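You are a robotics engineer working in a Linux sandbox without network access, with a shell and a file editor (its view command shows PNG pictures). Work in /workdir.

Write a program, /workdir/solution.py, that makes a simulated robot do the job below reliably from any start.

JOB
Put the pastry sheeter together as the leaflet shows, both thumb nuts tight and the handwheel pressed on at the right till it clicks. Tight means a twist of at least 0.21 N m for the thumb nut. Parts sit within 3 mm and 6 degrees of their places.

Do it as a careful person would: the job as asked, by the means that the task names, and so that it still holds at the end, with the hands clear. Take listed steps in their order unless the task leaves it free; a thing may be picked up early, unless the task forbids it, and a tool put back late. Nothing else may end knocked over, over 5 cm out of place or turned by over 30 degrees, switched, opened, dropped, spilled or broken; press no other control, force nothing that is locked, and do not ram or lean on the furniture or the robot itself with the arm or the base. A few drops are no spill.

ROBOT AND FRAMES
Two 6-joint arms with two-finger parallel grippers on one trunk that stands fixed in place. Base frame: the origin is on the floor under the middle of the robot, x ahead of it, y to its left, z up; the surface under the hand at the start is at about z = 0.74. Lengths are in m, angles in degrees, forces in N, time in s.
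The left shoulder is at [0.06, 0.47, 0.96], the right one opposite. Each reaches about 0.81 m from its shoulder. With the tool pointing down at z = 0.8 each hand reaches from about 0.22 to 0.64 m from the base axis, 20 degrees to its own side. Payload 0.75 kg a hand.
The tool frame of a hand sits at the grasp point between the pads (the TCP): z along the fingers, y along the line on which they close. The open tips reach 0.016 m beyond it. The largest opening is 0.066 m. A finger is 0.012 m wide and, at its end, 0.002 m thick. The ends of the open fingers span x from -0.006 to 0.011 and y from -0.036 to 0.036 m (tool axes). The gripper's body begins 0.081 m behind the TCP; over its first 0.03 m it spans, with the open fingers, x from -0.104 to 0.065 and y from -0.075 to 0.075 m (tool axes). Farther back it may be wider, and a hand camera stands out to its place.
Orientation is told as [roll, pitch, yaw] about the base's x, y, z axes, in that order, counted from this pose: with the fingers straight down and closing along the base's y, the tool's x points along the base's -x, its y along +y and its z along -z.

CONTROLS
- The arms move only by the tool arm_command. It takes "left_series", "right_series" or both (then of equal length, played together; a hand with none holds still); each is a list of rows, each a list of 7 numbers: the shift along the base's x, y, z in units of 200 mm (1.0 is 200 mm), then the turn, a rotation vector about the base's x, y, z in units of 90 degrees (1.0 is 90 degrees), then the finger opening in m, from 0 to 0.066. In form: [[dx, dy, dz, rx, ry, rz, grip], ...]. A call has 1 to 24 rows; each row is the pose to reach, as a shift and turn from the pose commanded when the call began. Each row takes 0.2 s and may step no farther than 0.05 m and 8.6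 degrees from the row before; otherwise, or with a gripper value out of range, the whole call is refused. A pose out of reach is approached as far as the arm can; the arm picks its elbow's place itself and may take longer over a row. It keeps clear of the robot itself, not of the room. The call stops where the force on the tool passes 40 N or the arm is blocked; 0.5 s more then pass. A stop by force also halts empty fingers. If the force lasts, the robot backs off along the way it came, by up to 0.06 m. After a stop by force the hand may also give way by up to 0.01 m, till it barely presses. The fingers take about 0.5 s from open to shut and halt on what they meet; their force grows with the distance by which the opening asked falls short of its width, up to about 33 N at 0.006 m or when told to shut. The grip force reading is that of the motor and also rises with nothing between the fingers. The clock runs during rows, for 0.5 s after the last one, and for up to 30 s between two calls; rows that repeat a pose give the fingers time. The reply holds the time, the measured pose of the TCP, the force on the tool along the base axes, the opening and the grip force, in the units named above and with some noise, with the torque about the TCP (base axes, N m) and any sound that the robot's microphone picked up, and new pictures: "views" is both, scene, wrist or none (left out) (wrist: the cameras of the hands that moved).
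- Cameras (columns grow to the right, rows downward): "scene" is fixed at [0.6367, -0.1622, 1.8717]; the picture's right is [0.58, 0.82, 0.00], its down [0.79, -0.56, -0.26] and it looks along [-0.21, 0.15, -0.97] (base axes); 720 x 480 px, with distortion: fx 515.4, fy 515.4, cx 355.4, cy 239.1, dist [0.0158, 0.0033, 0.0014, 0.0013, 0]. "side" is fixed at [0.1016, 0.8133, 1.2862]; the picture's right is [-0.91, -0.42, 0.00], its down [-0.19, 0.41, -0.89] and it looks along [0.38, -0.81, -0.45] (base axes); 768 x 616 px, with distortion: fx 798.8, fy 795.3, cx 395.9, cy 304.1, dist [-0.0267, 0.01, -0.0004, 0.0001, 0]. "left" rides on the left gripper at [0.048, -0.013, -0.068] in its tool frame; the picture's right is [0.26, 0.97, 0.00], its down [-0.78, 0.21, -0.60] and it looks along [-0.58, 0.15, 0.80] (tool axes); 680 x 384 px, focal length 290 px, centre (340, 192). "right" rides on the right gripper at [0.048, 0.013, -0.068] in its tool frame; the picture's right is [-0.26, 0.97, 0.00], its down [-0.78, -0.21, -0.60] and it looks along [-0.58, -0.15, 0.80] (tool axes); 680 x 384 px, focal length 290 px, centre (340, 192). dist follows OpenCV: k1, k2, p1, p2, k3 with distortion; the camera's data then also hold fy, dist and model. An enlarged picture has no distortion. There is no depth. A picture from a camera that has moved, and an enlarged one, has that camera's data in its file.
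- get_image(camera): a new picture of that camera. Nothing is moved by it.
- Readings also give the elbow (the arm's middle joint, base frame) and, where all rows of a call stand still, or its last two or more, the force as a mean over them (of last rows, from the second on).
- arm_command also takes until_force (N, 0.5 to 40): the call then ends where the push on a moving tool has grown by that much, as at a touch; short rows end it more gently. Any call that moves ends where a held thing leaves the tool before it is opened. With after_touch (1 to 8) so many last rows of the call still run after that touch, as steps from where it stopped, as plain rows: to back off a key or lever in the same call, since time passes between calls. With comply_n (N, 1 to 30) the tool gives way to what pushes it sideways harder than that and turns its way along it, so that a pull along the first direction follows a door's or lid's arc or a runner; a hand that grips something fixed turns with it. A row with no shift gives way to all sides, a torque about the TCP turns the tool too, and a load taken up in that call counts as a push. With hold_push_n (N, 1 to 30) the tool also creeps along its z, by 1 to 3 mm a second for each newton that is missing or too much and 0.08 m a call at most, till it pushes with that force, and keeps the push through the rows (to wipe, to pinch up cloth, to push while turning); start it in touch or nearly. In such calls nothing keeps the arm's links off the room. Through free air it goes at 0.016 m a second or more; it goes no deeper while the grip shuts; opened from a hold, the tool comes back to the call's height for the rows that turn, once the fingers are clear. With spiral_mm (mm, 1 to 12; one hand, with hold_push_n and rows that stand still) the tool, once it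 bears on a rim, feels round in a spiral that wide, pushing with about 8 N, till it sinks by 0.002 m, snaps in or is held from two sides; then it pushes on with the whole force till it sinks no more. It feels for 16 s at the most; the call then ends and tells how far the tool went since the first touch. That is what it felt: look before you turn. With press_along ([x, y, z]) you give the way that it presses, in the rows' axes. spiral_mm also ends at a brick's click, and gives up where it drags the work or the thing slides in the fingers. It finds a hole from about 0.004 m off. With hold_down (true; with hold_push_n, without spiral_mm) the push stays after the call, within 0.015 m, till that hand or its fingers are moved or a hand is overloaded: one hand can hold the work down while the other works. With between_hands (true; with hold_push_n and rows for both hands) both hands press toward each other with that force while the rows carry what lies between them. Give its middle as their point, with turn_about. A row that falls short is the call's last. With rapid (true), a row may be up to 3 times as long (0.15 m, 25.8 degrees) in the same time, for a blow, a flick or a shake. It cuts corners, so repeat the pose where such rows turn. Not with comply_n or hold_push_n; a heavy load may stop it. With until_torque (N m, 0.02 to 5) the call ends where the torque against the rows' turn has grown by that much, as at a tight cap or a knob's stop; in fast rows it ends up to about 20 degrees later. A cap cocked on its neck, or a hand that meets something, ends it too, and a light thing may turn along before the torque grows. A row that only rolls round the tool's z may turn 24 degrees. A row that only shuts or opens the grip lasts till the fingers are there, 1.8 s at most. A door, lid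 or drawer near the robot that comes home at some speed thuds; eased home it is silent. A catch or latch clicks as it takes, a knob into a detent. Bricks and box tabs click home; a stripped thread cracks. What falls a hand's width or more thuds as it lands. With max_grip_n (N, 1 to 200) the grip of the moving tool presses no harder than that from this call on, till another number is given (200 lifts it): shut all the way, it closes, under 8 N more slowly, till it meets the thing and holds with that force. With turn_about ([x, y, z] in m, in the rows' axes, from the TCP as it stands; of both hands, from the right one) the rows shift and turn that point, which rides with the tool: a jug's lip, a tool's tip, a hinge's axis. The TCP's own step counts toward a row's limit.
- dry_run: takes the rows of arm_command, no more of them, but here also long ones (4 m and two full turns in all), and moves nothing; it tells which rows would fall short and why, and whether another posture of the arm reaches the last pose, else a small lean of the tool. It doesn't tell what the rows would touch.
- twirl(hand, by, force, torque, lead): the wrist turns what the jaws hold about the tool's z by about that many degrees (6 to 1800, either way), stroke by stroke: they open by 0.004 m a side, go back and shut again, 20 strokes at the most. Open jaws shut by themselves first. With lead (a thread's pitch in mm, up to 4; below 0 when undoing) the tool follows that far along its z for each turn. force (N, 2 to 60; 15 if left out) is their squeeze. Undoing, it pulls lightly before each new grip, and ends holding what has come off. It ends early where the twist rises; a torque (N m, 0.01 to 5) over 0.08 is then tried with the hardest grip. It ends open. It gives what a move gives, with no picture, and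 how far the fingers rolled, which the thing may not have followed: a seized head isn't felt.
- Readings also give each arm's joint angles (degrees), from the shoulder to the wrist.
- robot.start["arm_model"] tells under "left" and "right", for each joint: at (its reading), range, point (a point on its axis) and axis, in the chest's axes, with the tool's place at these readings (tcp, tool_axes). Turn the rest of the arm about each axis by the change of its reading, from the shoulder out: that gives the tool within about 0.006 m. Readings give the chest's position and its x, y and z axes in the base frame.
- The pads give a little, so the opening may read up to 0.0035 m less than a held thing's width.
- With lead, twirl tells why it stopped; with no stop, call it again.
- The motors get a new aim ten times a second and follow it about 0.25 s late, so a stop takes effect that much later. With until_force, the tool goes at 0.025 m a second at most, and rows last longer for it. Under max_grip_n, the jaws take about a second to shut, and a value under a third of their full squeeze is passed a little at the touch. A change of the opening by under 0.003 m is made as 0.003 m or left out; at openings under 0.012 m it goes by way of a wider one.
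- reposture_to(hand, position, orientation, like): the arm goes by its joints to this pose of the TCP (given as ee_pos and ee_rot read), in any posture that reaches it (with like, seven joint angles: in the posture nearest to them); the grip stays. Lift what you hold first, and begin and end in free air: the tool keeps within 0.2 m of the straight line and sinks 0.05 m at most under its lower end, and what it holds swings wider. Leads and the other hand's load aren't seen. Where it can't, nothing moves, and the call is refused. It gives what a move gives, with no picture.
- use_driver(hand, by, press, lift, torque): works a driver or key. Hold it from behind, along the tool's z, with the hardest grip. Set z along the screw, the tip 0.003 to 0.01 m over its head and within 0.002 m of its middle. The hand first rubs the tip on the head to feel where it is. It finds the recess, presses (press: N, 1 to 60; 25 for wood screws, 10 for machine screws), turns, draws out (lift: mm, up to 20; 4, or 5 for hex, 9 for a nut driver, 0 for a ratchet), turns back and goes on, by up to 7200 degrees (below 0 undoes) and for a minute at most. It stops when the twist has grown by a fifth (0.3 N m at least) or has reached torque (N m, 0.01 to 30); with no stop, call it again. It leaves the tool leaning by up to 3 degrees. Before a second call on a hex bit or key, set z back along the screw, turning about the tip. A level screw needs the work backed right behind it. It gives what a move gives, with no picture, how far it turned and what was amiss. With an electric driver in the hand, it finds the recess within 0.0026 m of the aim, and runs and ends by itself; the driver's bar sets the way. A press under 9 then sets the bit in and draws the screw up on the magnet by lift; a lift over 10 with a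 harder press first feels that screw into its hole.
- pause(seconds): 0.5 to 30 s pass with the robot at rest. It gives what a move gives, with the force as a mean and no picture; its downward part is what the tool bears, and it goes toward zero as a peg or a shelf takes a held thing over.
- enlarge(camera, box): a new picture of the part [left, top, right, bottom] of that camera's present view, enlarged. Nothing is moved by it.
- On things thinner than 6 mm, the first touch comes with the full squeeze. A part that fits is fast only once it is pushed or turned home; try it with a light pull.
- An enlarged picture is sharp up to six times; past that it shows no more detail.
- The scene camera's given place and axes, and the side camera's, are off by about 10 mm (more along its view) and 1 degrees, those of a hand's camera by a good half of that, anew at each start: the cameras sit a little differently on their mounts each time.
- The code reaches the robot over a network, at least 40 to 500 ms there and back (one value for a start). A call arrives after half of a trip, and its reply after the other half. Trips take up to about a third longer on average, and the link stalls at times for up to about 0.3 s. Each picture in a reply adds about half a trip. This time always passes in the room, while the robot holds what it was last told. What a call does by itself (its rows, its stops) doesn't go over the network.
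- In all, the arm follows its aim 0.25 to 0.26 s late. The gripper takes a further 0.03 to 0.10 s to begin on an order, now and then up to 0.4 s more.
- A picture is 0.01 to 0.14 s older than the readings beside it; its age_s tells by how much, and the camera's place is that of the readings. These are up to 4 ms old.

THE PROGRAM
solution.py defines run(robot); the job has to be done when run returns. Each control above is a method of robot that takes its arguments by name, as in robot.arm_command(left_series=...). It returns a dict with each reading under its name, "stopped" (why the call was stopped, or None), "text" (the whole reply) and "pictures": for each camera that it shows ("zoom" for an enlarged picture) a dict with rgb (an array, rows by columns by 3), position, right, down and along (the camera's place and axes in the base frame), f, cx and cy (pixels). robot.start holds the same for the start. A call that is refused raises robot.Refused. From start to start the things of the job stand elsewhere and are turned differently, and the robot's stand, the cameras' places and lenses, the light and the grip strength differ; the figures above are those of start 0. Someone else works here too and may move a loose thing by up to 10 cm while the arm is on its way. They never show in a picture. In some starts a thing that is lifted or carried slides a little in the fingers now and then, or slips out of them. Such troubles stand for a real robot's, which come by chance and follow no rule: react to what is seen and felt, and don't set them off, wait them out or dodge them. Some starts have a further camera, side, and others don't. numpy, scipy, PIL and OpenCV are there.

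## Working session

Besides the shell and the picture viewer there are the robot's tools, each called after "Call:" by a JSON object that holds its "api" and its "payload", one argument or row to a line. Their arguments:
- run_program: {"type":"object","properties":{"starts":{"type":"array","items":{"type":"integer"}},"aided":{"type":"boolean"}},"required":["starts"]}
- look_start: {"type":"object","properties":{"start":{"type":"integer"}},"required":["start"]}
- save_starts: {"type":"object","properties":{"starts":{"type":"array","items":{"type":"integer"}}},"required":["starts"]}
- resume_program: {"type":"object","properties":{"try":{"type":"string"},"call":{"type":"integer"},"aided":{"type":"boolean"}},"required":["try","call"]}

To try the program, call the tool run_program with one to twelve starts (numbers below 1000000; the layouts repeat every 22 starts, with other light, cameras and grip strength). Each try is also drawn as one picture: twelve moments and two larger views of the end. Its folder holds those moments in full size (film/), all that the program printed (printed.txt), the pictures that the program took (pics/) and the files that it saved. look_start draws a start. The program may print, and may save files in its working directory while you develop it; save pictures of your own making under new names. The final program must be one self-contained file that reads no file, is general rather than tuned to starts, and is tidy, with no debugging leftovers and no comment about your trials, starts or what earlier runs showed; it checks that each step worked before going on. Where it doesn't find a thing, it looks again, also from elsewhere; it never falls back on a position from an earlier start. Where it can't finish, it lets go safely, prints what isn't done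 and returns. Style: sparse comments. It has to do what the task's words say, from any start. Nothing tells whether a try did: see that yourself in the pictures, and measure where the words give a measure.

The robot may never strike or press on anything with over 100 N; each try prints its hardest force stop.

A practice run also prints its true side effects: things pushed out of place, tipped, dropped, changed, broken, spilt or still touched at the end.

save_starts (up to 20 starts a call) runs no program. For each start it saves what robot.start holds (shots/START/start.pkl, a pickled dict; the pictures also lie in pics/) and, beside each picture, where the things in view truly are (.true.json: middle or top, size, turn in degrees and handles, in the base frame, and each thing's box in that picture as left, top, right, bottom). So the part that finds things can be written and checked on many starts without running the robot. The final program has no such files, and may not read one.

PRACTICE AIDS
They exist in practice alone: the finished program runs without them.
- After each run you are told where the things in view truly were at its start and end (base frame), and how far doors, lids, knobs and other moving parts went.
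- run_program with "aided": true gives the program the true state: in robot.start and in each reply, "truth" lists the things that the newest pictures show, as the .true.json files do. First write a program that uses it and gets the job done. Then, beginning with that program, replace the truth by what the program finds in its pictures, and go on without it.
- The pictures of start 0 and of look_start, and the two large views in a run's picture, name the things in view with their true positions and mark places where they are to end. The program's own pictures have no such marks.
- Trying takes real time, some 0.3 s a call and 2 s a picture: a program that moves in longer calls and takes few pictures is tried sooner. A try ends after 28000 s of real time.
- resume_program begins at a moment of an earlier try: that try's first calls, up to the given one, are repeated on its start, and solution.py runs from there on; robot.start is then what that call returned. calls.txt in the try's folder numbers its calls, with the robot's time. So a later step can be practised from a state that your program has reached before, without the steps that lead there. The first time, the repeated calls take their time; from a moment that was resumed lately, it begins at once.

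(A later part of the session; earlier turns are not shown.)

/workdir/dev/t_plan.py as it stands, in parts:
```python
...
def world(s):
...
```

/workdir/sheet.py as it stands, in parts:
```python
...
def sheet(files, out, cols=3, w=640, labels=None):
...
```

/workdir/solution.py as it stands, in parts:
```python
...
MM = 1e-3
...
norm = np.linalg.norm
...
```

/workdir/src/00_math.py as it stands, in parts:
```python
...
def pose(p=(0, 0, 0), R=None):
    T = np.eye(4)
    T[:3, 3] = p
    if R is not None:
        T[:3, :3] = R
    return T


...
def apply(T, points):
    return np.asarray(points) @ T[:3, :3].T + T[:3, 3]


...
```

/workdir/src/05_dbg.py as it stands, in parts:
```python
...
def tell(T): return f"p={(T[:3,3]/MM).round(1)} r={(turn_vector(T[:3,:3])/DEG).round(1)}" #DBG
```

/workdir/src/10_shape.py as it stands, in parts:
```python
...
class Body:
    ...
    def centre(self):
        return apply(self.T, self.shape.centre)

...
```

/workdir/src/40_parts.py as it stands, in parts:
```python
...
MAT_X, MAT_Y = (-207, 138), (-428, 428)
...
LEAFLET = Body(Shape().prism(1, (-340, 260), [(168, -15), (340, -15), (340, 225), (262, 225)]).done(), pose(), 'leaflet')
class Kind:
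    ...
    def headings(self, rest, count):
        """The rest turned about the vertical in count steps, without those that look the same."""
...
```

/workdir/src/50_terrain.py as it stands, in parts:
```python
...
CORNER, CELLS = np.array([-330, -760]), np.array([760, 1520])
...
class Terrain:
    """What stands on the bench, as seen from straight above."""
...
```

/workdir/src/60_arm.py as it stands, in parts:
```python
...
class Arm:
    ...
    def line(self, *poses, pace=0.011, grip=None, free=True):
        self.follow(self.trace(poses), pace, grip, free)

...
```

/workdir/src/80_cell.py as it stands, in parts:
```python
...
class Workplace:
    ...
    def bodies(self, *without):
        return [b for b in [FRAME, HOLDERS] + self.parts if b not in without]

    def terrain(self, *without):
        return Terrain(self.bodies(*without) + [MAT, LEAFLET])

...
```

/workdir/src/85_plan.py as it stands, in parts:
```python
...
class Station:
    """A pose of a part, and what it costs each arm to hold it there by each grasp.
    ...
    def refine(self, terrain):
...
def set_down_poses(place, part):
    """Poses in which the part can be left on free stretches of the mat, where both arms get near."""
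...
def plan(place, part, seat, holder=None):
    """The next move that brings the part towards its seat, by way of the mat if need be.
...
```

```bash
cd /workdir && cat src/80_cell.py src/85_plan.py; cat dev/core.py dev/x_survey.py dev/show.py dev/t_plan.py dev/t_plan2.py; cat dev/o1.txt dev/o2.txt
```

```text
# ---------------------------------------------------------------- the workplace

def around(place, extent):
    return place + np.array(list(itertools.product((-extent, extent), (-extent, extent), (-0.015, 0.02))))


class Workplace:
    """The two arms and what is known of the things on the bench."""

    def __init__(self, robot):
        self.robot, self.kinds, self.parts = robot, make_kinds(), []
        self.seats = make_seats(self.kinds)
        self.scene = self.arms = None

    def set_up(self):
        for name in ('scene', 'side', 'left', 'right'):
            picture = self.robot.start['pictures'].get(name)
            world = picture and find_mat(Shot(camera_pose(picture), [View(picture)]))
            if world is not None:
                break
        else:
            raise Trouble('the mat is not in sight')
        self.scene = inv(world) @ camera_pose(self.robot.start['pictures']['scene'])
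        self.arms = [Arm(self.robot, side, inv(world)) for side in ('left', 'right')]
        for arm in self.arms:
            self.calibrate(arm)
            self.park(arm)

    def fixtures(self):
        return [FRAME, HOLDERS] + [p for p in self.parts if p.seat]

    def bodies(self, *without):
        return [b for b in [FRAME, HOLDERS] + self.parts if b not in without]

    def terrain(self, *without):
        return Terrain(self.bodies(*without) + [MAT, LEAFLET])

    def park(self, arm):
        if not arm.parked:
            arm.travel(arm.PARKED, self.terrain())

    def take_turn(self, arm):
        for other in self.arms:
            if other is not arm:
                self.park(other)

    def viewpoints(self, arm, target, distances, floor, count=1500):
        """Readings at which the hand's camera looks at target past the fingers, well above the level floor."""
        rng = np.random.default_rng(len(arm.model.sightings))
        sight = Rotation.from_euler('zyz', rng.uniform([-180, 0, -180], [180, 58, 180], (count, 3)), True).as_matrix()
        seen_at = np.column_stack([rng.uniform(-0.35, 0.35, count), rng.uniform(-0.38, -0.22, count), np.ones(count)])
        cameras = np.tile(np.eye(4), (count, 1, 1))
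        cameras[:, :3, :3] = sight @ DOWN @ Rotation.from_rotvec(np.cross(unit(seen_at), Z)).as_matrix()
        cameras[:, :3, 3] = target + sight[:, :, 2] * rng.uniform(*distances, (count, 1))
        tools = cameras @ inv(arm.model.mount)
        arm.fix = np.eye(4)
        q, cost = arm.postures(tools)
        terrain, found = self.terrain(), []
        for i in np.argsort(cost)[:min(np.isfinite(cost).sum(), 120)]:
            points = arm.outline(tools[i], WIDE)[::4]
            if points[:, 2].min() > floor and terrain.headroom(points)[-1] > 0.025:
                found.append((q[i], cost[i], cameras[i]))
        return found

    def calibrate(self, arm):
        """Looks at the sheeter's frame from many postures, each time from the least known."""
        landmarks, middle = [FRAME, MAT], 0.07 * Z
        corners = np.array(list(itertools.product((-0.1, 0.1), (-0.11, 0.11), (0, 0.15))))
        for _ in range(14):
            known = len(arm.model.sightings)
            if known >= 7:
                return
            views = self.viewpoints(arm, middle, (0.24, 0.42), 0.24 if known < 2 else 0.19)
            if not views:
                break
            if known < 2:
                views.sort(key=lambda v: v[1] + norm(v[0] - arm.q))
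                q = next(v[0] for v in views if norm(v[0] - arm.q) > 0.3)
            else:
                q = max(views, key=lambda v: np.linalg.slogdet(arm.model.doubt(v[0]))[1] - 0.3 * v[1])[0]
            self.take_turn(arm)
            arm.travel(q, self.terrain())
            arm.sight(arm.shoot(*[corners] * (known > 1)), landmarks, [FRAME], fresh=known < 4)
        if len(arm.model.sightings) < 4:
            raise Trouble(f'the {arm.side} hand does not see the sheeter')

    def missing(self, kind):
        return sum(s.kind is kind for s in self.seats) - sum(p.kind is kind for p in self.parts)

    def overview(self):
        """A shot of the whole bench from the fixed camera, with the arms out of the way."""
        self.take_turn(None)
        shot = Shot(self.scene, [View(self.robot.get_image(camera='scene')['pictures']['scene'])])
        locate_scene(shot, self.bodies())
        shot.views += close_up(self.robot, 'scene', shot, apply(FRAME.T, FRAME.shape.vertices))
        located = fit(shot, [shot], [FRAME, MAT], self.bodies(), 3 * MM, stiffness(0.02, 1 * DEG))
        log(f'overview {located.score:.2f}') #DBG
        keep('overview', shot, [FRAME, MAT], self.bodies()) #DBG
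        self.scene = shot.T
        return shot

    def closer(self, shot, camera, points):
        return Shot(shot.T, shot.views[:1] + close_up(self.robot, camera, shot, points), shot.riders)

    def examine(self, shot, camera, kinds, place, radius, without=None):
        """Takes a closer picture of a place and names the part there, or returns None."""
        closer = self.closer(shot, camera, around(place, max(kind.shape.radius for kind in kinds) + radius))
        found = [identify(closer, kind, place, radius, self.bodies(without)) for kind in kinds]
        _, merit, part = max(found, key=lambda f: f[0])
        keep('examine', closer, [part] if part else [], self.bodies(without)) #DBG
        log(f' examine {camera}', (place / MM).round(), [(k.name, round(float(f[1]), 2)) for k, f in zip(kinds, found)], part and tell(part.T)) #DBG
        return part if merit > 0.5 else None

    def hunt(self, shot, camera, kinds):
        """Adds the missing parts of these kinds that the shot shows."""
        for kind in sorted(kinds, key=lambda k: (k.holder is None, -k.shape.radius)):
            if self.missing(kind) and kind.holder is not None:
                part = Part(kind, kind.holder.copy())
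                if self.confirm(self.closer(shot, camera, apply(part.T, part.shape.vertices)), part, 3 * MM) > 0.4:
                    self.parts.append(part)
            tried = []
            while self.missing(kind) and len(tried) < 5:
                places = (p for p, _ in patches(shot, kind, self.bodies())
                          if all(norm(p - t) > kind.shape.radius * 0.6 for t in tried))
                place = next(places, None)
                if place is None:
                    break
                tried.append(place)
                alike = [k for k in self.kinds.values() if self.missing(k) and k.small and k.colour == kind.colour]
                part = self.examine(shot, camera, alike if kind.small else [kind], place, 0.016 if kind.small else 0.05)
                if part:
                    self.parts.append(part)

    def confirm(self, shot, part, reach):
        """Fits a part that should be about where it was, and returns the merit of that."""
        others = self.bodies(part)
        located = fit(part, [shot], [part], others, reach, resting(part, reach, 4 * DEG), gap=4)
        merit = located.score * tint(shot, part, others)
        log(f' confirm {part.name} {located.score:.2f} {merit:.2f} n {located.count}', tell(part.T)) #DBG
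        keep('confirm', shot, [part], others) #DBG
        return merit


# ---------------------------------------------------------------- choosing grasps

HOVER, REGRASP = 0.045, 7.0
CRAMPED = [np.inf, 5, 1.2, 0.2, 0]


def backed_off(tools):
    """Tool poses drawn back from a grasp, half along the fingers and half upwards."""
    tools = np.array(tools)
    tools[..., :3, 3] += HOVER * unit(Z - tools[..., :3, 2])
    return tools


def room(terrain, T, width):
    """How cramped the open hand is at T and on its way there, and the opening that suits."""
    out = backed_off(T)[:3, 3] - T[:3, 3]
    best = np.inf, 0
    for spare, penalty in ((13 * MM, 0), (6 * MM, 0.7)):
        opening = min(width + spare, WIDE)
        if best[0] > penalty:
            hand = apply(T, hand_points(opening))
            level = terrain.clearance(np.vstack([hand, hand[::2] + 0.25 * out, hand[1::2] + 0.6 * out]))
            if level and terrain.clearance(hand[::2] + out) > 2:
                best = min(best, (CRAMPED[level] + penalty, opening))
    return best


class Station:
    """A pose of a part, and what it costs each arm to hold it there by each grasp.

    The costs leave out the obstacles until refine has been called."""

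    def __init__(self, T, turns, grasps, arms, seat=None, askew=0.8):
        self.grasps, self.arms, self.seat, self.exact = grasps, arms, seat, False
        poses = T @ turns
        tools = poses[:, None] @ np.array([g.T for g in grasps])
        twin, self.index = np.nonzero((tools[..., 2, 2] < -0.25) & (np.abs(tools[..., 2, 1]) < askew))
        tools = tools[twin, self.index]
        floor = 0 if T[2, 3] > 0 and beyond_mat(T[:3, 3])[0] < -0.05 else BENCH
        above = (tools[:, 2, :3] @ HAND_CORNERS.T).min(1) + tools[:, 2, 3] > floor
        self.poses, self.tools, self.index = poses[twin[above]], tools[above], self.index[above]
        stops = [self.tools, backed_off(self.tools)]
        if seat:
            stops[1] = pose(-seat.way * (seat.entry + 0.012)) @ self.tools
            if seat.kind.name == 'thumb nut':
                stops += [T @ pose(R=turn(Z * a * DEG)) @ inv(T) @ self.tools for a in (-20, 20)]
        self.strain = np.full((len(arms), len(self.tools)), np.inf)
        if len(self.tools):
            lean = (np.arccos(np.clip(-self.tools[:, 2, 2], -1, 1)) / (45 * DEG)) ** 2
            for i, arm in enumerate(arms):
                self.strain[i] = arm.postures(np.vstack(stops))[1].reshape(len(stops), -1).max(0)
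            self.strain = self.strain * (1 if seat else 0.6) + 0.4 * lean + (seat.awkwardness(self.poses) if seat else 0)
        self.openings, self.releases = np.zeros((2, len(self.tools)))
        self._tabulate()

    def _tabulate(self):
        self.costs = np.full((len(self.arms), len(self.grasps)), np.inf)
        for costs, strain in zip(self.costs, self.strain):
            np.minimum.at(costs, self.index, strain)

    def refine(self, terrain):
        rises = np.unique(np.array([0.1, 0.5, 1]) * self.seat.drop) if self.seat else [0]
        for k in np.flatnonzero(np.isfinite(self.strain).any(0)):
            best = np.inf
            for rise in rises:
                if best > 100 * rise:
                    T = moved(self.tools[k], -self.seat.way * rise) if rise else self.tools[k]
                    cost, opening = room(terrain, T, self.grasps[self.index[k]].width)
                    if cost + 100 * rise < best:
                        best, self.openings[k], self.releases[k] = cost + 100 * rise, opening, rise
            for strain, arm in zip(self.strain, self.arms):
                strain[k] += best if terrain.clearance(arm.forearm(self.tools[k])) == 4 else np.inf
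        self.exact = True
        self._tabulate()
        return self

    def hold(self, arm, grasp):
        k = np.where(self.index == grasp, self.strain[arm], np.inf).argmin()
        return Hold(self.poses[k], self.openings[k], self.releases[k], self.seat)


class Hold:
    """Where a part is taken or left, how wide the fingers open there, and how early they let go."""

    def __init__(self, T, opening, release, seat):
        self.T, self.opening, self.release, self.seat = T, opening, release, seat


class Move:
    def __init__(self, arm, grasp, start, end, cost):
        self.arm, self.grasp, self.start, self.end, self.cost = arm, grasp, start, end, cost


def set_down_poses(place, part):
    """Poses in which the part can be left on free stretches of the mat, where both arms get near."""
    kind, terrain = part.kind, Terrain(place.bodies(part))
    shoulders = np.array([apply(arm.model.base, arm.chain.points[1])[:2] for arm in place.arms])
    ring = np.array([turn(Z * a)[0] for a in np.arange(20) * np.pi / 10])
    rated = []
    for x, y in itertools.product(np.arange(-0.185, 0.12, 0.015), np.arange(-0.39, 0.4, 0.02)):
        free = [terrain.clearance([x, y, 0] + np.vstack([r * ring, r * ring / 2])) == 4 for r in (0.018, 0.035, 0.06)]
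        if free[0]:
            far = norm(shoulders - [x, y], axis=1)
            rated.append((far.max() - 0.04 * sum(free), np.abs(far - 0.5).min() - 0.05 * sum(free), x, y))
    spots = []
    for key, most in ((0, 11 if kind.small else 22), (1, 15 if kind.small else 28)):
        for *_, x, y in sorted(rated, key=lambda r: r[key]):
            if len(spots) < most and all(np.hypot(x - a, y - b) > (0.04, 0.12)[key] for a, b in spots):
                spots.append((x, y))
    rests = kind.rests[:3] if kind.small else kind.rests[:1] if part.T[2, 2] > 0.5 else kind.rests[::2]
    headings = [h for rest in rests for h in kind.headings(rest, 12)]
    for (x, y), heading in itertools.product(spots, headings):
        T = pose([x, y, 0]) @ heading
        points = apply(T, kind.skin[::2])
        low, high = points[:, :2].min(0) / MM - 6, points[:, :2].max(0) / MM + 6
        overhang = 0 if kind.small else 25
        if (low > np.array([MAT_X[0], MAT_Y[0]]) - overhang).all() and (high < np.array([MAT_X[1], MAT_Y[1]]) + overhang).all() \
                and terrain.clearance(points * [1, 1, 0]) == 4:
            yield T


def plan(place, part, seat, holder=None):
    """The next move that brings the part towards its seat, by way of the mat if need be.

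    With a holder the part is in that arm's hand already."""
    kind, arms, terrain = part.kind, place.arms, place.terrain(part)
    grasps = kind.grasps + ([Grasp(inv(holder.load.T), holder.width, 0)] if holder else [])
    grip = np.array([g.cost for g in grasps])
    goal = Station(seat.T, seat.turns, grasps, arms, seat).refine(terrain)
    if holder:
        start, first = None, np.full(goal.costs.shape, np.inf)
        first[arms.index(holder), -1] = 0
    else:
        start = Station(part.T, kind.twins, grasps, arms).refine(terrain)
        first = start.costs + grip + np.array([[part.failures.get((arm.side, g), 0) for g in grasps] for arm in arms])
    spots = []
    if (first + goal.costs).min() > first.min() + (grip + goal.costs).min() + REGRASP and np.isfinite(first).any():
        spots = [Station(T, kind.twins, grasps, arms, askew=0.2) for T in set_down_poses(place, part)]
    while True:
        tables = np.array([s.costs for s in spots] + [np.full(first.shape, np.inf)])
        to_go, lying = [goal.costs], []
        for _ in range(3):
            lying.append((tables + grip + to_go[-1]).min((1, 2)) + REGRASP)
            to_go.append(np.minimum(to_go[-1], (tables + lying[-1][:, None, None]).min(0)))
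        total = first + to_go[-1]
        if np.isinf(total.min()):
            raise Trouble(f'no grasp takes the {kind.name} to its place')
        arm, grasp = held = np.unravel_index(total.argmin(), total.shape)
        route = []
        for k in (2, 1, 0):
            if to_go[k + 1][held] < to_go[k][held]:
                spot = (tables[:, held[0], held[1]] + lying[k]).argmin()
                route.append(spots[spot])
                held = np.unravel_index((tables[spot] + grip + to_go[k]).argmin(), total.shape)
        if all(s.exact for s in route):
            move = Move(arms[arm], grasps[grasp], start and start.hold(arm, grasp), (route + [goal])[0].hold(arm, grasp), total.min())
            log(f' plan {seat.label}: {move.arm.side} g{grasp} w{move.grasp.width/MM:.0f} cost {move.cost:.1f} via {len(route)}', #DBG
                'tilt', [round(np.degrees(np.arccos(-(h.T @ move.grasp.T)[2, 2]))) for h in (move.start, move.end) if h], #DBG
                f'open {move.end.opening/MM:.0f} rel {move.end.release/MM:.0f}', tell(move.end.T) if route else '') #DBG
            return move
        for spot in route:
            if not spot.exact:
                spot.refine(terrain)


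import glob,sys,pickle,time,json
sys.path.insert(0,'/workdir'); sys.path.insert(0,'/workdir/dev')
for _f in sorted(glob.glob('/workdir/src/*.py')):
    exec(compile(open(_f).read(),_f,'exec'))
from sheet import sheet
np.set_printoptions(suppress=True,precision=2,linewidth=170)
def load(run,name='log.pkl'): return pickle.load(open(f'/workdir/runs/{run}/{name}','rb'))
def draw(shot,view,bodies,others=(),up=1,gap=3,gamma=0.8,crop=None,reach=0.6*MM):
    im=(255*(view.rgb[...,::-1]/255.)**gamma).astype(np.uint8)
    im=cv2.resize(im,None,fx=up,fy=up,interpolation=cv2.INTER_CUBIC)
    one=Shot(shot.T,[view],shot.riders); allp=[]
    for b in bodies:
        P,t=one.visible(view,b,others,gap)
        if not len(P): continue
        m=Matches(one,view,b,P,t,reach); s=m.support(); allp.append(m.uv)
        for (u,v),q in zip((m.uv+0.5)*up-0.5,s):
            cv2.circle(im,(int(round(u*16)),int(round(v*16))),int(8*up**.5),(0,255,0) if q>0.4 else (255,0,255),-1,cv2.LINE_AA,4)
    if crop is not None and allp:
        p=np.vstack(allp)*up; lo=np.maximum(p.min(0)-crop,0).astype(int); hi=(p.max(0)+crop).astype(int)
        im=im[lo[1]:hi[1],lo[0]:hi[0]]
    return im
from truth import truth
def start(s): return pickle.load(open(f'/workdir/shots/{s}/start.pkl','rb'))
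def true_world(things):
    g=[t for t in things if t['name']=='finger guard'][0]; R=turn(Z*(g['yaw']+90)*DEG)
    return pose(np.r_[g['centre'][:2],0.755]+R@X*0.170,R)
_K={}
def kinds():
    if not _K: _K.update(make_kinds())
    return _K
def unpack(e):
    name,T,margin,corners=e
    if corners is not None:
        s=Shape()
        for c in corners: s.solid(c/MM)
        return Body(s.done(),T,name,margin)
    if name in kinds(): return Part(kinds()[name],T)
    return {'frame':FRAME,'mat':MAT,'holders':HOLDERS,'leaflet':LEAFLET}[name]
def kept(run,n):
    d=pickle.load(open(sorted(glob.glob(f'/workdir/runs/{run}*/keep/{n:03d}.pkl'),key=len)[0],'rb'))
    vs=[View(dict(rgb=cv2.imdecode(j,1)[...,::-1].copy(),f=f,cx=c[0]+.5,cy=c[1]+.5)) for j,f,c in d['views']]
    return Shot(d['T'],vs,[unpack(e) for e in d['riders']]),[unpack(e) for e in d['bodies']],[unpack(e) for e in d['others']]
@harness
def run(robot):
    w = Workplace(robot); log('kinds')
    w.set_up()
    for a in w.arms: log(a.side, 'x', a.model.x[:3]/MM, a.model.x[3:12]/DEG, a.model.x[12:15]/MM, a.model.x[15:]/DEG, 'band', a.band/DEG, 'sag', a.sag/DEG)
    w.hunt(w.overview(), 'scene', w.kinds.values())
    print('missing', [k.name for k in w.kinds.values() if w.missing(k)])
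    pickle.dump(dict(parts=[(p.name,p.T) for p in w.parts], base=[a.model.base for a in w.arms]), open('found.pkl','wb'))
# show.py cols width run:n[:view[:crop]] ...
from core import *
ims=[];lab=[]
for a in sys.argv[3:]:
    r=a.split(':'); sh,b,o=kept(r[0],int(r[1])); v=sh.views[int(r[2]) if len(r)>2 and r[2] else -1]
    ims.append(draw(sh,v,b,o+b,crop=int(r[3]) if len(r)>3 else None,gap=7,up=1.5)); lab.append(a)
sheet(ims,'/workdir/v/a.png',int(sys.argv[1]),int(sys.argv[2]),lab)
from core import *
K=kinds()
class Stub:
    def __init__(s,st): s.start=st
def world(s):
    st=start(s); tr=truth(s); W=true_world(tr); w=Workplace.__new__(Workplace)
    w.kinds=K; w.seats=make_seats(K); w.parts=[]; w.arms=[Arm(Stub(st),side,inv(W)) for side in('left','right')]
    for t in tr:
        k=K[t['name']]; c=apply(inv(W),t['centre']); yaw=(t['yaw']-90)*DEG-turn_vector(W[:3,:3])[2]
        if k.holder is not None: T=k.holder
        else:
            h=t['foot_top_z'][1]-t['foot_top_z'][0]; r=0
            if t['tilt']>150: r=2
            elif t['tilt']>40: r=1 if (h<0.023 or 'nut' in k.name) else 2
            T=pose(c*[1,1,0],turn(Z*yaw))@k.rests[r]
            T=min(settle(k,T),key=lambda T:abs(apply(T,k.shape.centre)[2]-c[2]))
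        w.parts.append(Part(k,T))
    return w
if __name__=='__main__':
  for s in map(int,sys.argv[1:]):
    w=world(s); out=[]; t0=time.time()
    for seat in w.seats:
        loose=[p for p in w.parts if p.kind is seat.kind and not p.seat]; part=max(loose,key=lambda p:p.centre[1]); txt=''
        try:
            for i in range(4):
                m=plan(w,part,seat); part.T=m.end.T
                if i==0: c=m.cost
                txt+=m.arm.side[0].upper()
                if m.end.seat: break
            txt+=f'{c:.0f}/{np.degrees(np.arccos(-(m.end.T@m.grasp.T)[2,2])):.0f}'
        except Trouble as e: txt+='FAIL'
        part.T=seat.T; part.seat=seat; out.append(txt)
    print(s,' '.join(out),f'{time.time()-t0:.0f}s',flush=True)
from t_plan import *
def desc(st,kind):
    for a in range(2):
        ok=np.flatnonzero(np.isfinite(st.costs[a])); ok=ok[np.argsort(st.costs[a][ok])]
        print('   ','LR'[a],len(ok),[(int(g),round(kind.grasps[g].width/MM),tuple(np.round(kind.grasps[g].T[:3,2],1).tolist()),round(float(st.costs[a][g]),1)) for g in ok[:4]])
for a in sys.argv[1:]:
    s,i=map(int,a.split(':')); w=world(s)
    for seat in w.seats[:i+1]:
        part=max([p for p in w.parts if p.kind is seat.kind and not p.seat],key=lambda p:p.centre[1])
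        if seat is not w.seats[i]: part.T=seat.T; part.seat=seat
    k=part.kind; te=w.terrain(part); print(a,seat.label,tell(part.T),len(k.grasps),'shoulders',[(apply(x.model.base,x.chain.points[1])/MM).round() for x in w.arms])
    for nm,st in(('start',Station(part.T,k.twins,k.grasps,w.arms)),('goal',Station(seat.T,seat.turns,k.grasps,w.arms,seat))):
        print('  ',nm,'reachable',np.isfinite(st.costs).sum(1)); desc(st.refine(te),k)
1 RLL27/20 LL11/45 LR11/45 L1/33 L1/45 LR10/60 L1/33 L1/30 R6/30 RL26/55 R3/20 L1/45 L2/45 RL8/20 RR12/40 R3/45 53s
2 R7/20 L1/45 LR10/30 L1/47 L1/30 R2/45 L1/41 L1/30 LR9/30 R8/65 R2/10 R1/30 L2/60 R2/50 R1/30 R3/45 32s
6 R3/17 L2/30 LR9/30 L1/33 L1/15 R3/45 L0/21 L1/15 R1/15 R5/20 R2/0 R1/30 L1/30 R1/40 R1/20 R3/45 30s
7 R2/7 L1/45 R1/30 L1/47 L2/60 R2/45 L1/33 L2/30 R1/15 R3/10 R2/0 R0/15 L1/45 R1/30 R1/30 R3/45 20s
8 R11/20 LL14/30 R3/45 L1/47 L1/30 LR8/30 L1/41 L1/30 R1/30 R8/65 R2/10 R1/30 L2/60 R2/50 R1/30 R3/45 27s
9 R16/33 LL11/30 LR9/30 L1/33 L1/30 LR8/30 L1/33 L1/15 LR10/30 R10/65 RR12/10 L1/30 L1/45 R2/50 R1/30 R3/45 43s
10 RL13/7 L6/15 LR9/30 L0/15 L1/45 L4/45 L0/21 L2/45 R3/30 R9/65 R4/40 L0/15 L0/30 R3/50 R1/30 R3/45 31s
11 R7/17 L2/45 LR9/30 L1/47 L1/30 R1/30 L1/33 L2/30 LR8/15 R8/65 R2/0 R1/30 L2/45 R2/50 R1/20 R3/45 26s
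12 R1/7 LR9/45 LR9/15 LR7/0 R2/30 R1/15 L4/52 R1/15 R0/0 R2/10 R3/20 R0/0 R1/45 R1/10 R0/10 R7/45 38s
13 R8/20 L1/45 L4/45 L0/21 L1/15 L4/45 L0/21 L1/15 L3/60 R7/65 R2/10 L0/15 L0/30 R2/50 R2/40 R3/45 28s
4 R1/7 LR10/45 LR9/30 LR10/47 R2/45 R1/15 L3/41 R1/15 R0/0 R3/10 R2/0 R0/0 R1/45 R1/20 R1/20 R6/45 42s
14 R2/0 LR9/45 LR10/30 RR14/0 LR8/15 R1/15 LR13/15 LR8/15 R3/30 R2/0 R2/0 R0/0 R2/45 R1/30 RR11/50 R4/45 41s
15 R2/7 L1/45 R2/15 L3/47 L3/45 LR7/0 L1/41 LL11/30 LR8/15 R4/20 R2/0 R0/15 L2/45 R1/30 R1/20 R3/45 35s
16 R8/20 L6/45 L3/45 L0/15 L0/0 R1/30 L0/15 L2/45 L3/45 R8/65 R2/10 L0/15 L0/15 R2/50 R1/30 R3/45 22s
17 R3/17 LL10/30 LR9/30 L1/33 L1/30 R2/0 L1/33 L1/30 R1/0 R4/20 R2/0 R1/15 L2/45 R1/40 R4/40 R3/45 27s
18 R14/33 L1/45 LR10/30 L2/47 LL10/45 R1/30 L3/45 L2/30 R2/15 R7/65 R2/10 R1/30 LR10/45 R4/60 R1/30 R3/45 27s
19 R5/17 L3/45 R7/60 L6/47 LL10/45 LR8/15 L5/47 L4/45 LR8/15 RR20/20 R2/0 R1/30 LR8/45 R1/40 R1/20 R3/45 23s
20 R2/0 LR9/45 LR9/30 FAIL R1/30 R0/0 L10/52 R3/45 LR8/0 R2/10 R2/10 R0/0 LR7/15 R1/40 R1/30 R3/45 25s
21 R2/7 L6/45 R2/30 FAIL L3/60 R0/15 L5/52 R3/30 R1/15 R4/20 R2/40 R0/15 LR7/30 R1/30 R1/20 R3/45 19s
```

View /workdir/start0/pics/000_side.png

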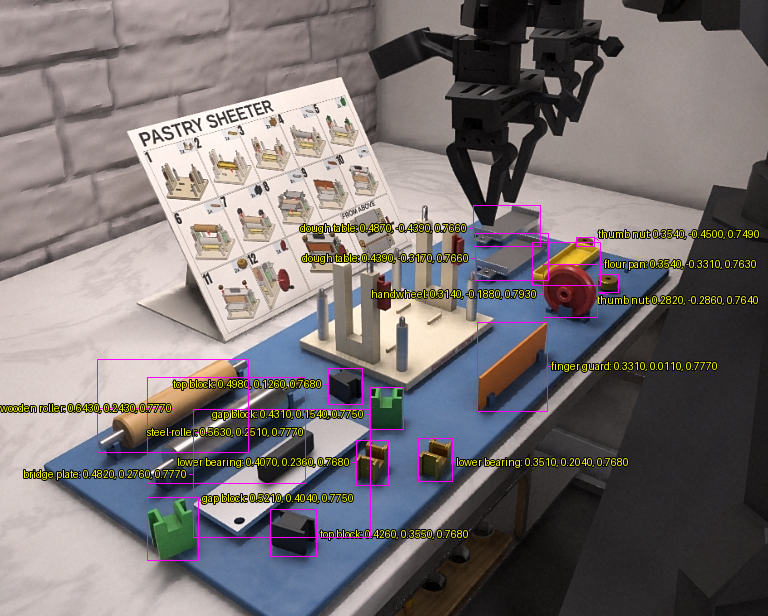

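```bash
cd /workdir/dev && export OMP_NUM_THREADS=1 && time python3 t_plan2.py 20:3 21:3 4:3 14:3 12:3
```

```text
20:3 steel roller p=[ 10.  290.   22.6] r=[0. 0. 0.] 98 shoulders [array([-580.,  505.,  205.]), array([-353., -407.,  205.])]
   start reachable [75  0]
    L 61 [(87, 38, (0.0, -0.3, -1.0), 0.3), (88, 38, (0.0, -0.3, -1.0), 0.3), (90, 38, (0.0, 0.0, -1.0), 0.4), (72, 38, (0.0, 0.0, -1.0), 0.4)]
    R 0 []
   goal reachable [ 0 77]
    L 0 []
    R 36 [(8, 37, (0.0, 0.0, -1.0), 0.1), (56, 38, (0.0, 0.0, -1.0), 0.1), (55, 38, (0.0, 0.0, -1.0), 0.1), (24, 37, (0.0, 0.0, -1.0), 0.1)]
21:3 steel roller p=[ 10.  290.   22.6] r=[0. 0. 0.] 98 shoulders [array([-497.,  564.,  205.]), array([-448., -375.,  205.])]
   start reachable [75  0]
    L 73 [(72, 38, (0.0, 0.0, -1.0), 0.0), (73, 38, (0.0, 0.0, -1.0), 0.0), (56, 38, (0.0, 0.0, -1.0), 0.0), (55, 38, (0.0, 0.0, -1.0), 0.0)]
    R 0 []
   goal reachable [15 73]
    L 0 []
    R 32 [(56, 38, (0.0, 0.0, -1.0), 0.1), (8, 37, (0.0, 0.0, -1.0), 0.1), (55, 38, (0.0, 0.0, -1.0), 0.1), (92, 38, (0.0, 0.3, -1.0), 0.1)]
4:3 steel roller p=[ 10.  290.   22.6] r=[0. 0. 0.] 98 shoulders [array([-308.,  651.,  205.]), array([-439., -280.,  205.])]
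   start reachable [82 17]
    L 78 [(7, 37, (0.0, 0.0, -1.0), 0.0), (8, 37, (0.0, 0.0, -1.0), 0.0), (24, 37, (0.0, 0.0, -1.0), 0.0), (23, 37, (0.0, 0.0, -1.0), 0.0)]
    R 9 [(59, 38, (0.0, 0.5, -0.9), 2.9), (77, 38, (0.0, 0.5, -0.9), 3.6), (61, 38, (0.0, 0.7, -0.7), 4.1), (13, 37, (0.0, 0.7, -0.7), 4.2)]
   goal reachable [29 89]
    L 0 []
    R 32 [(8, 37, (0.0, 0.0, -1.0), 0.1), (23, 37, (0.0, 0.0, -1.0), 0.1), (24, 37, (0.0, 0.0, -1.0), 0.1), (90, 38, (0.0, 0.0, -1.0), 0.1)]
14:3 steel roller p=[ 10.  290.   22.6] r=[0. 0. 0.] 98 shoulders [array([-584.,  556.,  205.]), array([-356., -356.,  205.])]
   start reachable [63  4]
    L 50 [(89, 38, (0.0, 0.0, -1.0), 0.5), (90, 38, (0.0, 0.0, -1.0), 0.6), (72, 38, (0.0, 0.0, -1.0), 0.6), (73, 38, (0.0, 0.0, -1.0), 0.7)]
    R 2 [(61, 38, (0.0, 0.7, -0.7), 5.2), (13, 37, (0.0, 0.7, -0.7), 5.4)]
   goal reachable [ 0 89]
    L 0 []
    R 37 [(8, 37, (0.0, 0.0, -1.0), 0.1), (23, 37, (0.0, 0.0, -1.0), 0.1), (40, 37, (0.0, 0.0, -1.0), 0.1), (24, 37, (0.0, 0.0, -1.0), 0.1)]
12:3 steel roller p=[ 10.  290.   22.6] r=[0. 0. 0.] 98 shoulders [array([-301.,  669.,  205.]), array([-448., -260.,  205.])]
   start reachable [77 24]
    L 75 [(7, 37, (0.0, 0.0, -1.0), 0.0), (8, 37, (0.0, 0.0, -1.0), 0.0), (24, 37, (0.0, 0.0, -1.0), 0.0), (23, 37, (0.0, 0.0, -1.0), 0.0)]
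    R 15 [(59, 38, (0.0, 0.5, -0.9), 2.3), (77, 38, (0.0, 0.5, -0.9), 2.8), (76, 38, (0.0, 0.5, -0.9), 2.9), (11, 37, (0.0, 0.5, -0.9), 3.5)]
   goal reachable [25 89]
    L 0 []
    R 32 [(8, 37, (0.0, 0.0, -1.0), 0.1), (23, 37, (0.0, 0.0, -1.0), 0.1), (40, 37, (0.0, 0.0, -1.0), 0.1), (24, 37, (0.0, 0.0, -1.0), 0.1)]
real	0m13.147s
user	0m12.732s
sys	0m0.288s
```

```bash
cd /workdir/dev && export OMP_NUM_THREADS=1 && cat > t_plan3.py <<'E'
from t_plan import *
ims=[]
for a in sys.argv[1:]:
    s,i=map(int,a.split(':')); w=world(s)
    for seat in w.seats[:i+1]:
        part=max([p for p in w.parts if p.kind is seat.kind and not p.seat],key=lambda p:p.centre[1])
        if seat is not w.seats[i]: part.T=seat.T; part.seat=seat
    k=part.kind; te=w.terrain(part)
    h=te.heights[0][::-1,::-1]; im=cv2.cvtColor(np.clip((h+0.02)*2500,0,255).astype(np.uint8),cv2.COLOR_GRAY2BGR)
    for T in set_down_poses(w,part):
        st=Station(T,k.twins,k.grasps,w.arms,askew=.2); r=np.isfinite(st.costs).sum(1); st.refine(te)
        print(a,tell(T),r,np.isfinite(st.costs).sum(1),st.costs.min(1))
        p=[(int(CELLS[1]-1-(q[1]/MM-CORNER[1])),int(CELLS[0]-1-(q[0]/MM-CORNER[0]))) for q in apply(T,[[0,-.1,0],[0,.1,0]])]
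        cv2.line(im,*p,(0,0,255),1)
    ims.append(im[250:,250:-250])
sheet(ims,'/workdir/v/a.png',1,1000,sys.argv[1:])
E
python3 t_plan3.py 20:3 21:3
```

```text
20:3 p=[-125.   -41.9   19. ] r=[0. 0. 0.] [ 0 83] [ 0 39] [inf 0.9]
20:3 p=[-125.  -58.   19.] r=[  0.   0. 180.] [ 0 87] [ 0 44] [inf 0.9]
20:3 p=[-140.   338.1   19. ] r=[0. 0. 0.] [87  0] [83  0] [0.2 inf]
20:3 p=[-140.  322.   19.] r=[  0.   0. 180.] [84  0] [79  0] [0.2 inf]
20:3 p=[115.  -41.9  19. ] r=[0. 0. 0.] [ 0 42] [0 4] [ inf 5.72]
20:3 p=[115. -58.  19.] r=[  0.   0. 180.] [ 0 51] [0 6] [inf 2.3]
20:3 p=[ -80.  -301.9   19. ] r=[0. 0. 0.] [ 0 87] [ 0 84] [ inf 0.04]
20:3 p=[ -80. -318.   19.] r=[  0.   0. 180.] [ 0 87] [ 0 87] [ inf 0.07]
21:3 p=[  2. 150.  19.] r=[ 0.  0. 90.] [27  0] [2 0] [5.55  inf]
21:3 p=[ 18.1 150.   19. ] r=[ -0.  -0. -90.] [21  0] [0 0] [inf inf]
21:3 p=[-125.   -41.9   19. ] r=[0. 0. 0.] [ 3 77] [ 0 39] [inf 0.9]
21:3 p=[-125.  -58.   19.] r=[  0.   0. 180.] [ 0 85] [ 0 44] [inf 0.9]
21:3 p=[-140.   338.1   19. ] r=[0. 0. 0.] [87  0] [85  0] [0.2 inf]
21:3 p=[-140.  322.   19.] r=[  0.   0. 180.] [85  0] [82  0] [0.2 inf]
21:3 p=[ -13. -150.   19.] r=[ 0.  0. 90.] [ 0 66] [ 0 11] [ inf 0.69]
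21:3 p=[   3.1 -150.    19. ] r=[ -0.  -0. -90.] [ 0 61] [0 1] [ inf 6.28]
21:3 p=[ -80.  -261.9   19. ] r=[0. 0. 0.] [ 0 87] [ 0 67] [inf  0.]
21:3 p=[ -80. -278.   19.] r=[  0.   0. 180.] [ 0 87] [ 0 79] [inf  0.]
```

View /workdir/v/a.png

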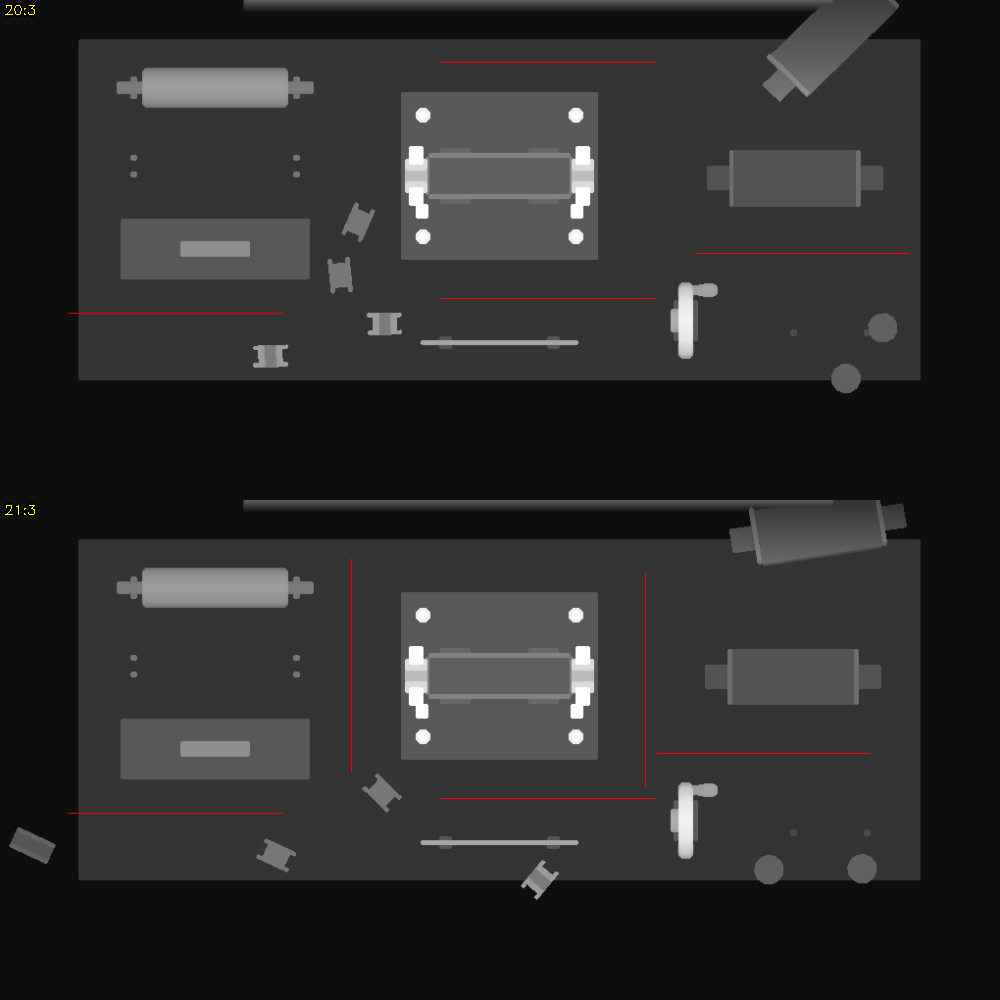

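```bash
cd /workdir && export OMP_NUM_THREADS=1 && python3 - <<'E'
s=open('src/85_plan.py').read()
a=s.index('def set_down_poses'); b=s.index('def plan(')
new='''def set_down_poses(place, part):
    """Poses in which the part can be left on free stretches of the mat, where both arms get near."""
    kind, cell = part.kind, 5
    free = Terrain(place.bodies(part) + [LEAFLET]).heights[1, ::cell, ::cell] < 0
    spare = cv2.distanceTransform(free.astype(np.uint8), cv2.DIST_L2, 5) * cell * MM
    xy = (np.mgrid[:free.shape[0], :free.shape[1]].transpose(1, 2, 0) * cell + CORNER) * MM
    inside = np.minimum(xy - np.array([MAT_X[0], MAT_Y[0]]) * MM, np.array([MAT_X[1], MAT_Y[1]]) * MM - xy).min(-1)
    spare[inside < (0.006 if kind.small else -0.02)] = 0
    far = np.array([norm(xy - apply(arm.model.base, arm.chain.points[1])[:2], axis=-1) for arm in place.arms])
    rests = kind.rests[:3] if kind.small else kind.rests[:1] if part.T[2, 2] > 0.5 else kind.rests[::2]
    for heading in [h for rest in rests for h in kind.headings(rest, 12)]:
        foot = np.zeros((61, 61), np.uint8)
        foot[tuple(np.round(apply(heading, kind.skin)[:, :2] / (cell * MM)).astype(int).T + 30)] = 1
        gap = np.minimum(cv2.erode(spare, foot), 0.045)
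        vacant = (gap > 0.009) & (inside > 0.02)
        for rating, count, apart in ((far.max(0) - 2 * gap, 7, 0.035), (np.abs(far - 0.5).min(0) - 3 * gap, 4, 0.12)):
            for _ in range(count):
                if vacant.any():
                    spot = xy[vacant][rating[vacant].argmin()]
                    vacant &= norm(xy - spot, axis=-1) > apart
                    yield pose([*spot, 0]) @ heading


'''
open('src/85_plan.py','w').write(s[:a]+new+s[b:])
E
cd dev; (python3 t_plan.py 20 21 4 14 12 > o1.txt &  python3 t_plan.py 1 9 19 18 10 > o2.txt; wait); cat o1.txt o2.txt
```

```text
20 R2/0 LR9/45 LR9/30 FAIL R1/30 R0/0 L10/52 R3/45 LR8/0 R2/10 R2/10 R0/0 LR8/30 R1/40 R1/30 R3/45 34s
21 R2/7 L6/45 R2/30 LRR20/15 L3/60 R0/15 L5/52 R3/30 R1/15 R4/20 R2/40 R0/15 LR7/30 R1/30 R1/20 R3/45 31s
4 R1/7 LR10/45 LR9/30 LR8/21 R2/45 R1/15 L3/41 R1/15 R0/0 R3/10 R2/0 R0/0 R1/45 R1/20 R1/20 R6/45 46s
14 R2/0 LR9/45 LR10/30 LR10/0 LR8/15 R1/15 LR13/15 LR8/15 R3/30 R2/0 R2/0 R0/0 R2/45 R1/30 RR11/50 R4/45 55s
12 R1/7 LR9/45 LR9/15 LR7/0 R2/30 R1/15 L4/52 R1/15 R0/0 R2/10 R3/20 R0/0 R1/45 R1/10 R0/10 R7/45 52s
1 RL21/20 LL12/45 LR10/45 L1/33 L1/45 LR9/45 L1/33 L1/30 R6/30 RL23/65 R3/20 L1/45 L2/45 RL8/20 RR12/40 R3/45 53s
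9 R16/33 LL12/30 LR9/30 L1/33 L1/30 LR8/30 L1/33 L1/15 LR9/30 R10/65 RR12/10 L1/30 L1/45 R2/50 R1/30 R3/45 61s
19 R5/17 L3/45 R7/60 L6/47 LL10/60 LR8/15 L5/47 L4/45 LR8/15 RR17/65 R2/0 R1/30 LR8/45 R1/40 R1/20 R3/45 34s
18 R14/33 L1/45 LR10/30 L2/47 LL10/45 R1/30 L3/45 L2/30 R2/15 R7/65 R2/10 R1/30 LR11/45 R4/60 R1/30 R3/45 32s
10 RL12/15 L6/15 LR9/30 L0/15 L1/45 L4/45 L0/21 L2/45 R3/30 R9/65 R4/40 L0/15 L0/30 R3/50 R1/30 R3/45 33s
```

```bash
cd /workdir/dev && export OMP_NUM_THREADS=1 && python3 t_plan3.py 20:3 | awk '{print}' | head -60
```

```text
20:3 p=[-120.    13.1   19. ] r=[0. 0. 0.] [11 70] [ 0 52] [inf 0.2]
20:3 p=[-125.   -21.9   19. ] r=[0. 0. 0.] [ 0 76] [ 0 36] [inf 0.9]
20:3 p=[-140.  268.   19.] r=[0. 0. 0.] [78 10] [48  0] [0.2 inf]
20:3 p=[-140.  308.   19.] r=[0. 0. 0.] [87  0] [79  0] [0.2 inf]
20:3 p=[-150.  343.   19.] r=[0. 0. 0.] [87  0] [87  0] [ 0. inf]
20:3 p=[115. 103.  19.] r=[0. 0. 0.] [0 0] [0 0] [inf inf]
20:3 p=[115.  63.  19.] r=[0. 0. 0.] [ 0 16] [ 0 11] [ inf 3.14]
20:3 p=[ 115. -147.   19.] r=[0. 0. 0.] [ 0 64] [ 0 57] [inf  0.]
20:3 p=[115.  -21.9  19. ] r=[0. 0. 0.] [ 0 36] [ 0 10] [ inf 1.59]
20:3 p=[ -70. -222.   19.] r=[0. 0. 0.] [ 0 87] [ 0 49] [ inf 0.33]
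20:3 p=[ -99. -138.   19.] r=[ 0.  0. 30.] [ 0 87] [ 0 15] [ inf 1.08]
20:3 p=[-124. -298.   19.] r=[ 0.  0. 30.] [ 0 87] [ 0 70] [ inf 0.44]
20:3 p=[ -99. -323.   19.] r=[ 0.  0. 30.] [ 0 87] [ 0 71] [ inf 0.21]
20:3 p=[-132. -136.   19.] r=[ 0.  0. 60.] [ 0 87] [ 0 24] [ inf 0.24]
20:3 p=[ -97. -141.   19.] r=[ 0.  0. 60.] [ 0 87] [ 0 62] [ inf 0.38]
20:3 p=[ -62. -151.   19.] r=[ 0.  0. 60.] [ 0 87] [ 0 37] [ inf 0.18]
20:3 p=[ -22. -161.   19.] r=[ 0.  0. 60.] [ 0 87] [ 0 44] [ inf 0.04]
20:3 p=[  13. -171.   19.] r=[ 0.  0. 60.] [ 0 87] [ 0 40] [ inf 0.04]
20:3 p=[  48. -181.   19.] r=[ 0.  0. 60.] [ 0 87] [ 0 45] [inf  0.]
20:3 p=[-107. -366.   19.] r=[ 0.  0. 60.] [ 0 78] [ 0 77] [ inf 0.15]
20:3 p=[-123. -135.   19.] r=[ 0.  0. 90.] [ 0 87] [ 0 18] [ inf 1.94]
20:3 p=[ -83. -135.   19.] r=[ 0.  0. 90.] [ 0 87] [ 0 17] [ inf 1.24]
20:3 p=[ -48.1 -140.    19. ] r=[ 0.  0. 90.] [ 0 87] [ 0 22] [ inf 0.94]
20:3 p=[ -13.1 -145.    19. ] r=[ 0.  0. 90.] [ 0 87] [ 0 16] [ inf 1.07]
20:3 p=[  21.9 -155.    19. ] r=[ 0.  0. 90.] [ 0 79] [ 0 13] [ inf 0.24]
20:3 p=[   1.9 -185.    19. ] r=[ 0.  0. 90.] [ 0 87] [ 0 66] [ inf 1.08]
20:3 p=[ -12. -169.   19.] r=[  0.   0. 120.] [ 0 28] [0 8] [ inf 0.12]
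20:3 p=[  53. -154.   19.] r=[  0.   0. 120.] [ 0 21] [0 2] [ inf 0.24]
20:3 p=[-169.  333.   19.] r=[  0.   0. 150.] [87  0] [84  0] [ 0. inf]
20:3 p=[ -69. -222.   19.] r=[  0.   0. 150.] [ 0 73] [ 0 37] [inf 0.2]
20:3 p=[ -89. -252.   19.] r=[  0.   0. 150.] [ 0 78] [ 0 37] [inf 0.4]
20:3 p=[  96. -152.   19.] r=[  0.   0. 150.] [ 0 63] [ 0 60] [inf  0.]
20:3 p=[  96. -192.   19.] r=[  0.   0. 150.] [ 0 69] [ 0 68] [inf  0.]
20:3 p=[-120.   12.   19.] r=[  0.   0. 180.] [ 8 73] [ 0 51] [inf 0.2]
20:3 p=[-125.   -33.1   19. ] r=[  0.   0. 180.] [ 0 83] [ 0 36] [inf 0.9]
20:3 p=[-140.  257.   19.] r=[  0.   0. 180.] [72 18] [28  0] [0.2 inf]
20:3 p=[-120.  -68.   19.] r=[  0.   0. 180.] [ 0 87] [ 0 60] [ inf 0.94]
20:3 p=[-140.  297.   19.] r=[  0.   0. 180.] [84  2] [72  0] [0.2 inf]
20:3 p=[115.  92.  19.] r=[  0.   0. 180.] [0 4] [0 0] [inf inf]
20:3 p=[115.  52.  19.] r=[  0.   0. 180.] [ 0 23] [ 0 18] [inf 2.9]
20:3 p=[ 115. -163.   19.] r=[  0.   0. 180.] [ 0 73] [ 0 62] [inf  0.]
20:3 p=[115. -38.  19.] r=[  0.   0. 180.] [ 0 45] [0 5] [ inf 2.04]
20:3 p=[ -70. -238.   19.] r=[  0.   0. 180.] [ 0 87] [ 0 62] [inf 0.2]
20:3 p=[-101. -132.   19.] r=[  -0.   -0. -150.] [ 0 87] [0 9] [ inf 2.08]
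20:3 p=[-106. -317.   19.] r=[  -0.   -0. -150.] [ 0 87] [ 0 75] [ inf 0.28]
20:3 p=[ -86. -347.   19.] r=[  -0.   -0. -150.] [ 0 87] [ 0 73] [ inf 0.18]
20:3 p=[-103. -144.   19.] r=[  -0.   -0. -120.] [ 0 87] [ 0 31] [inf 0.6]
20:3 p=[ -68. -149.   19.] r=[  -0.   -0. -120.] [ 0 87] [ 0 40] [ inf 0.18]
20:3 p=[ -18. -164.   19.] r=[  -0.   -0. -120.] [ 0 87] [ 0 47] [ inf 0.04]
20:3 p=[  17. -174.   19.] r=[  -0.   -0. -120.] [ 0 87] [ 0 40] [ inf 0.04]
20:3 p=[  52. -184.   19.] r=[  -0.   -0. -120.] [ 0 84] [ 0 45] [inf  0.]
20:3 p=[ -98. -364.   19.] r=[  -0.   -0. -120.] [ 0 81] [ 0 81] [ inf 0.07]
20:3 p=[-107. -135.   19.] r=[ -0.  -0. -90.] [ 0 87] [ 0 14] [inf 1.9]
20:3 p=[ -66.9 -135.    19. ] r=[ -0.  -0. -90.] [ 0 87] [ 0 19] [ inf 1.94]
20:3 p=[ -32. -140.   19.] r=[ -0.  -0. -90.] [ 0 84] [ 0 19] [ inf 1.12]
20:3 p=[   3.1 -145.    19. ] r=[ -0.  -0. -90.] [ 0 81] [ 0 10] [ inf 2.11]
20:3 p=[  38. -155.   19.] r=[ -0.  -0. -90.] [ 0 72] [ 0 16] [ inf 0.04]
20:3 p=[  18.1 -185.    19. ] r=[ -0.  -0. -90.] [ 0 82] [ 0 64] [inf  0.]
20:3 p=[   2. -166.   19.] r=[  0.   0. -60.] [ 0 26] [0 8] [ inf 0.11]
20:3 p=[  57. -151.   19.] r=[  0.   0. -60.] [ 0 20] [0 3] [ inf 1.24]
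```

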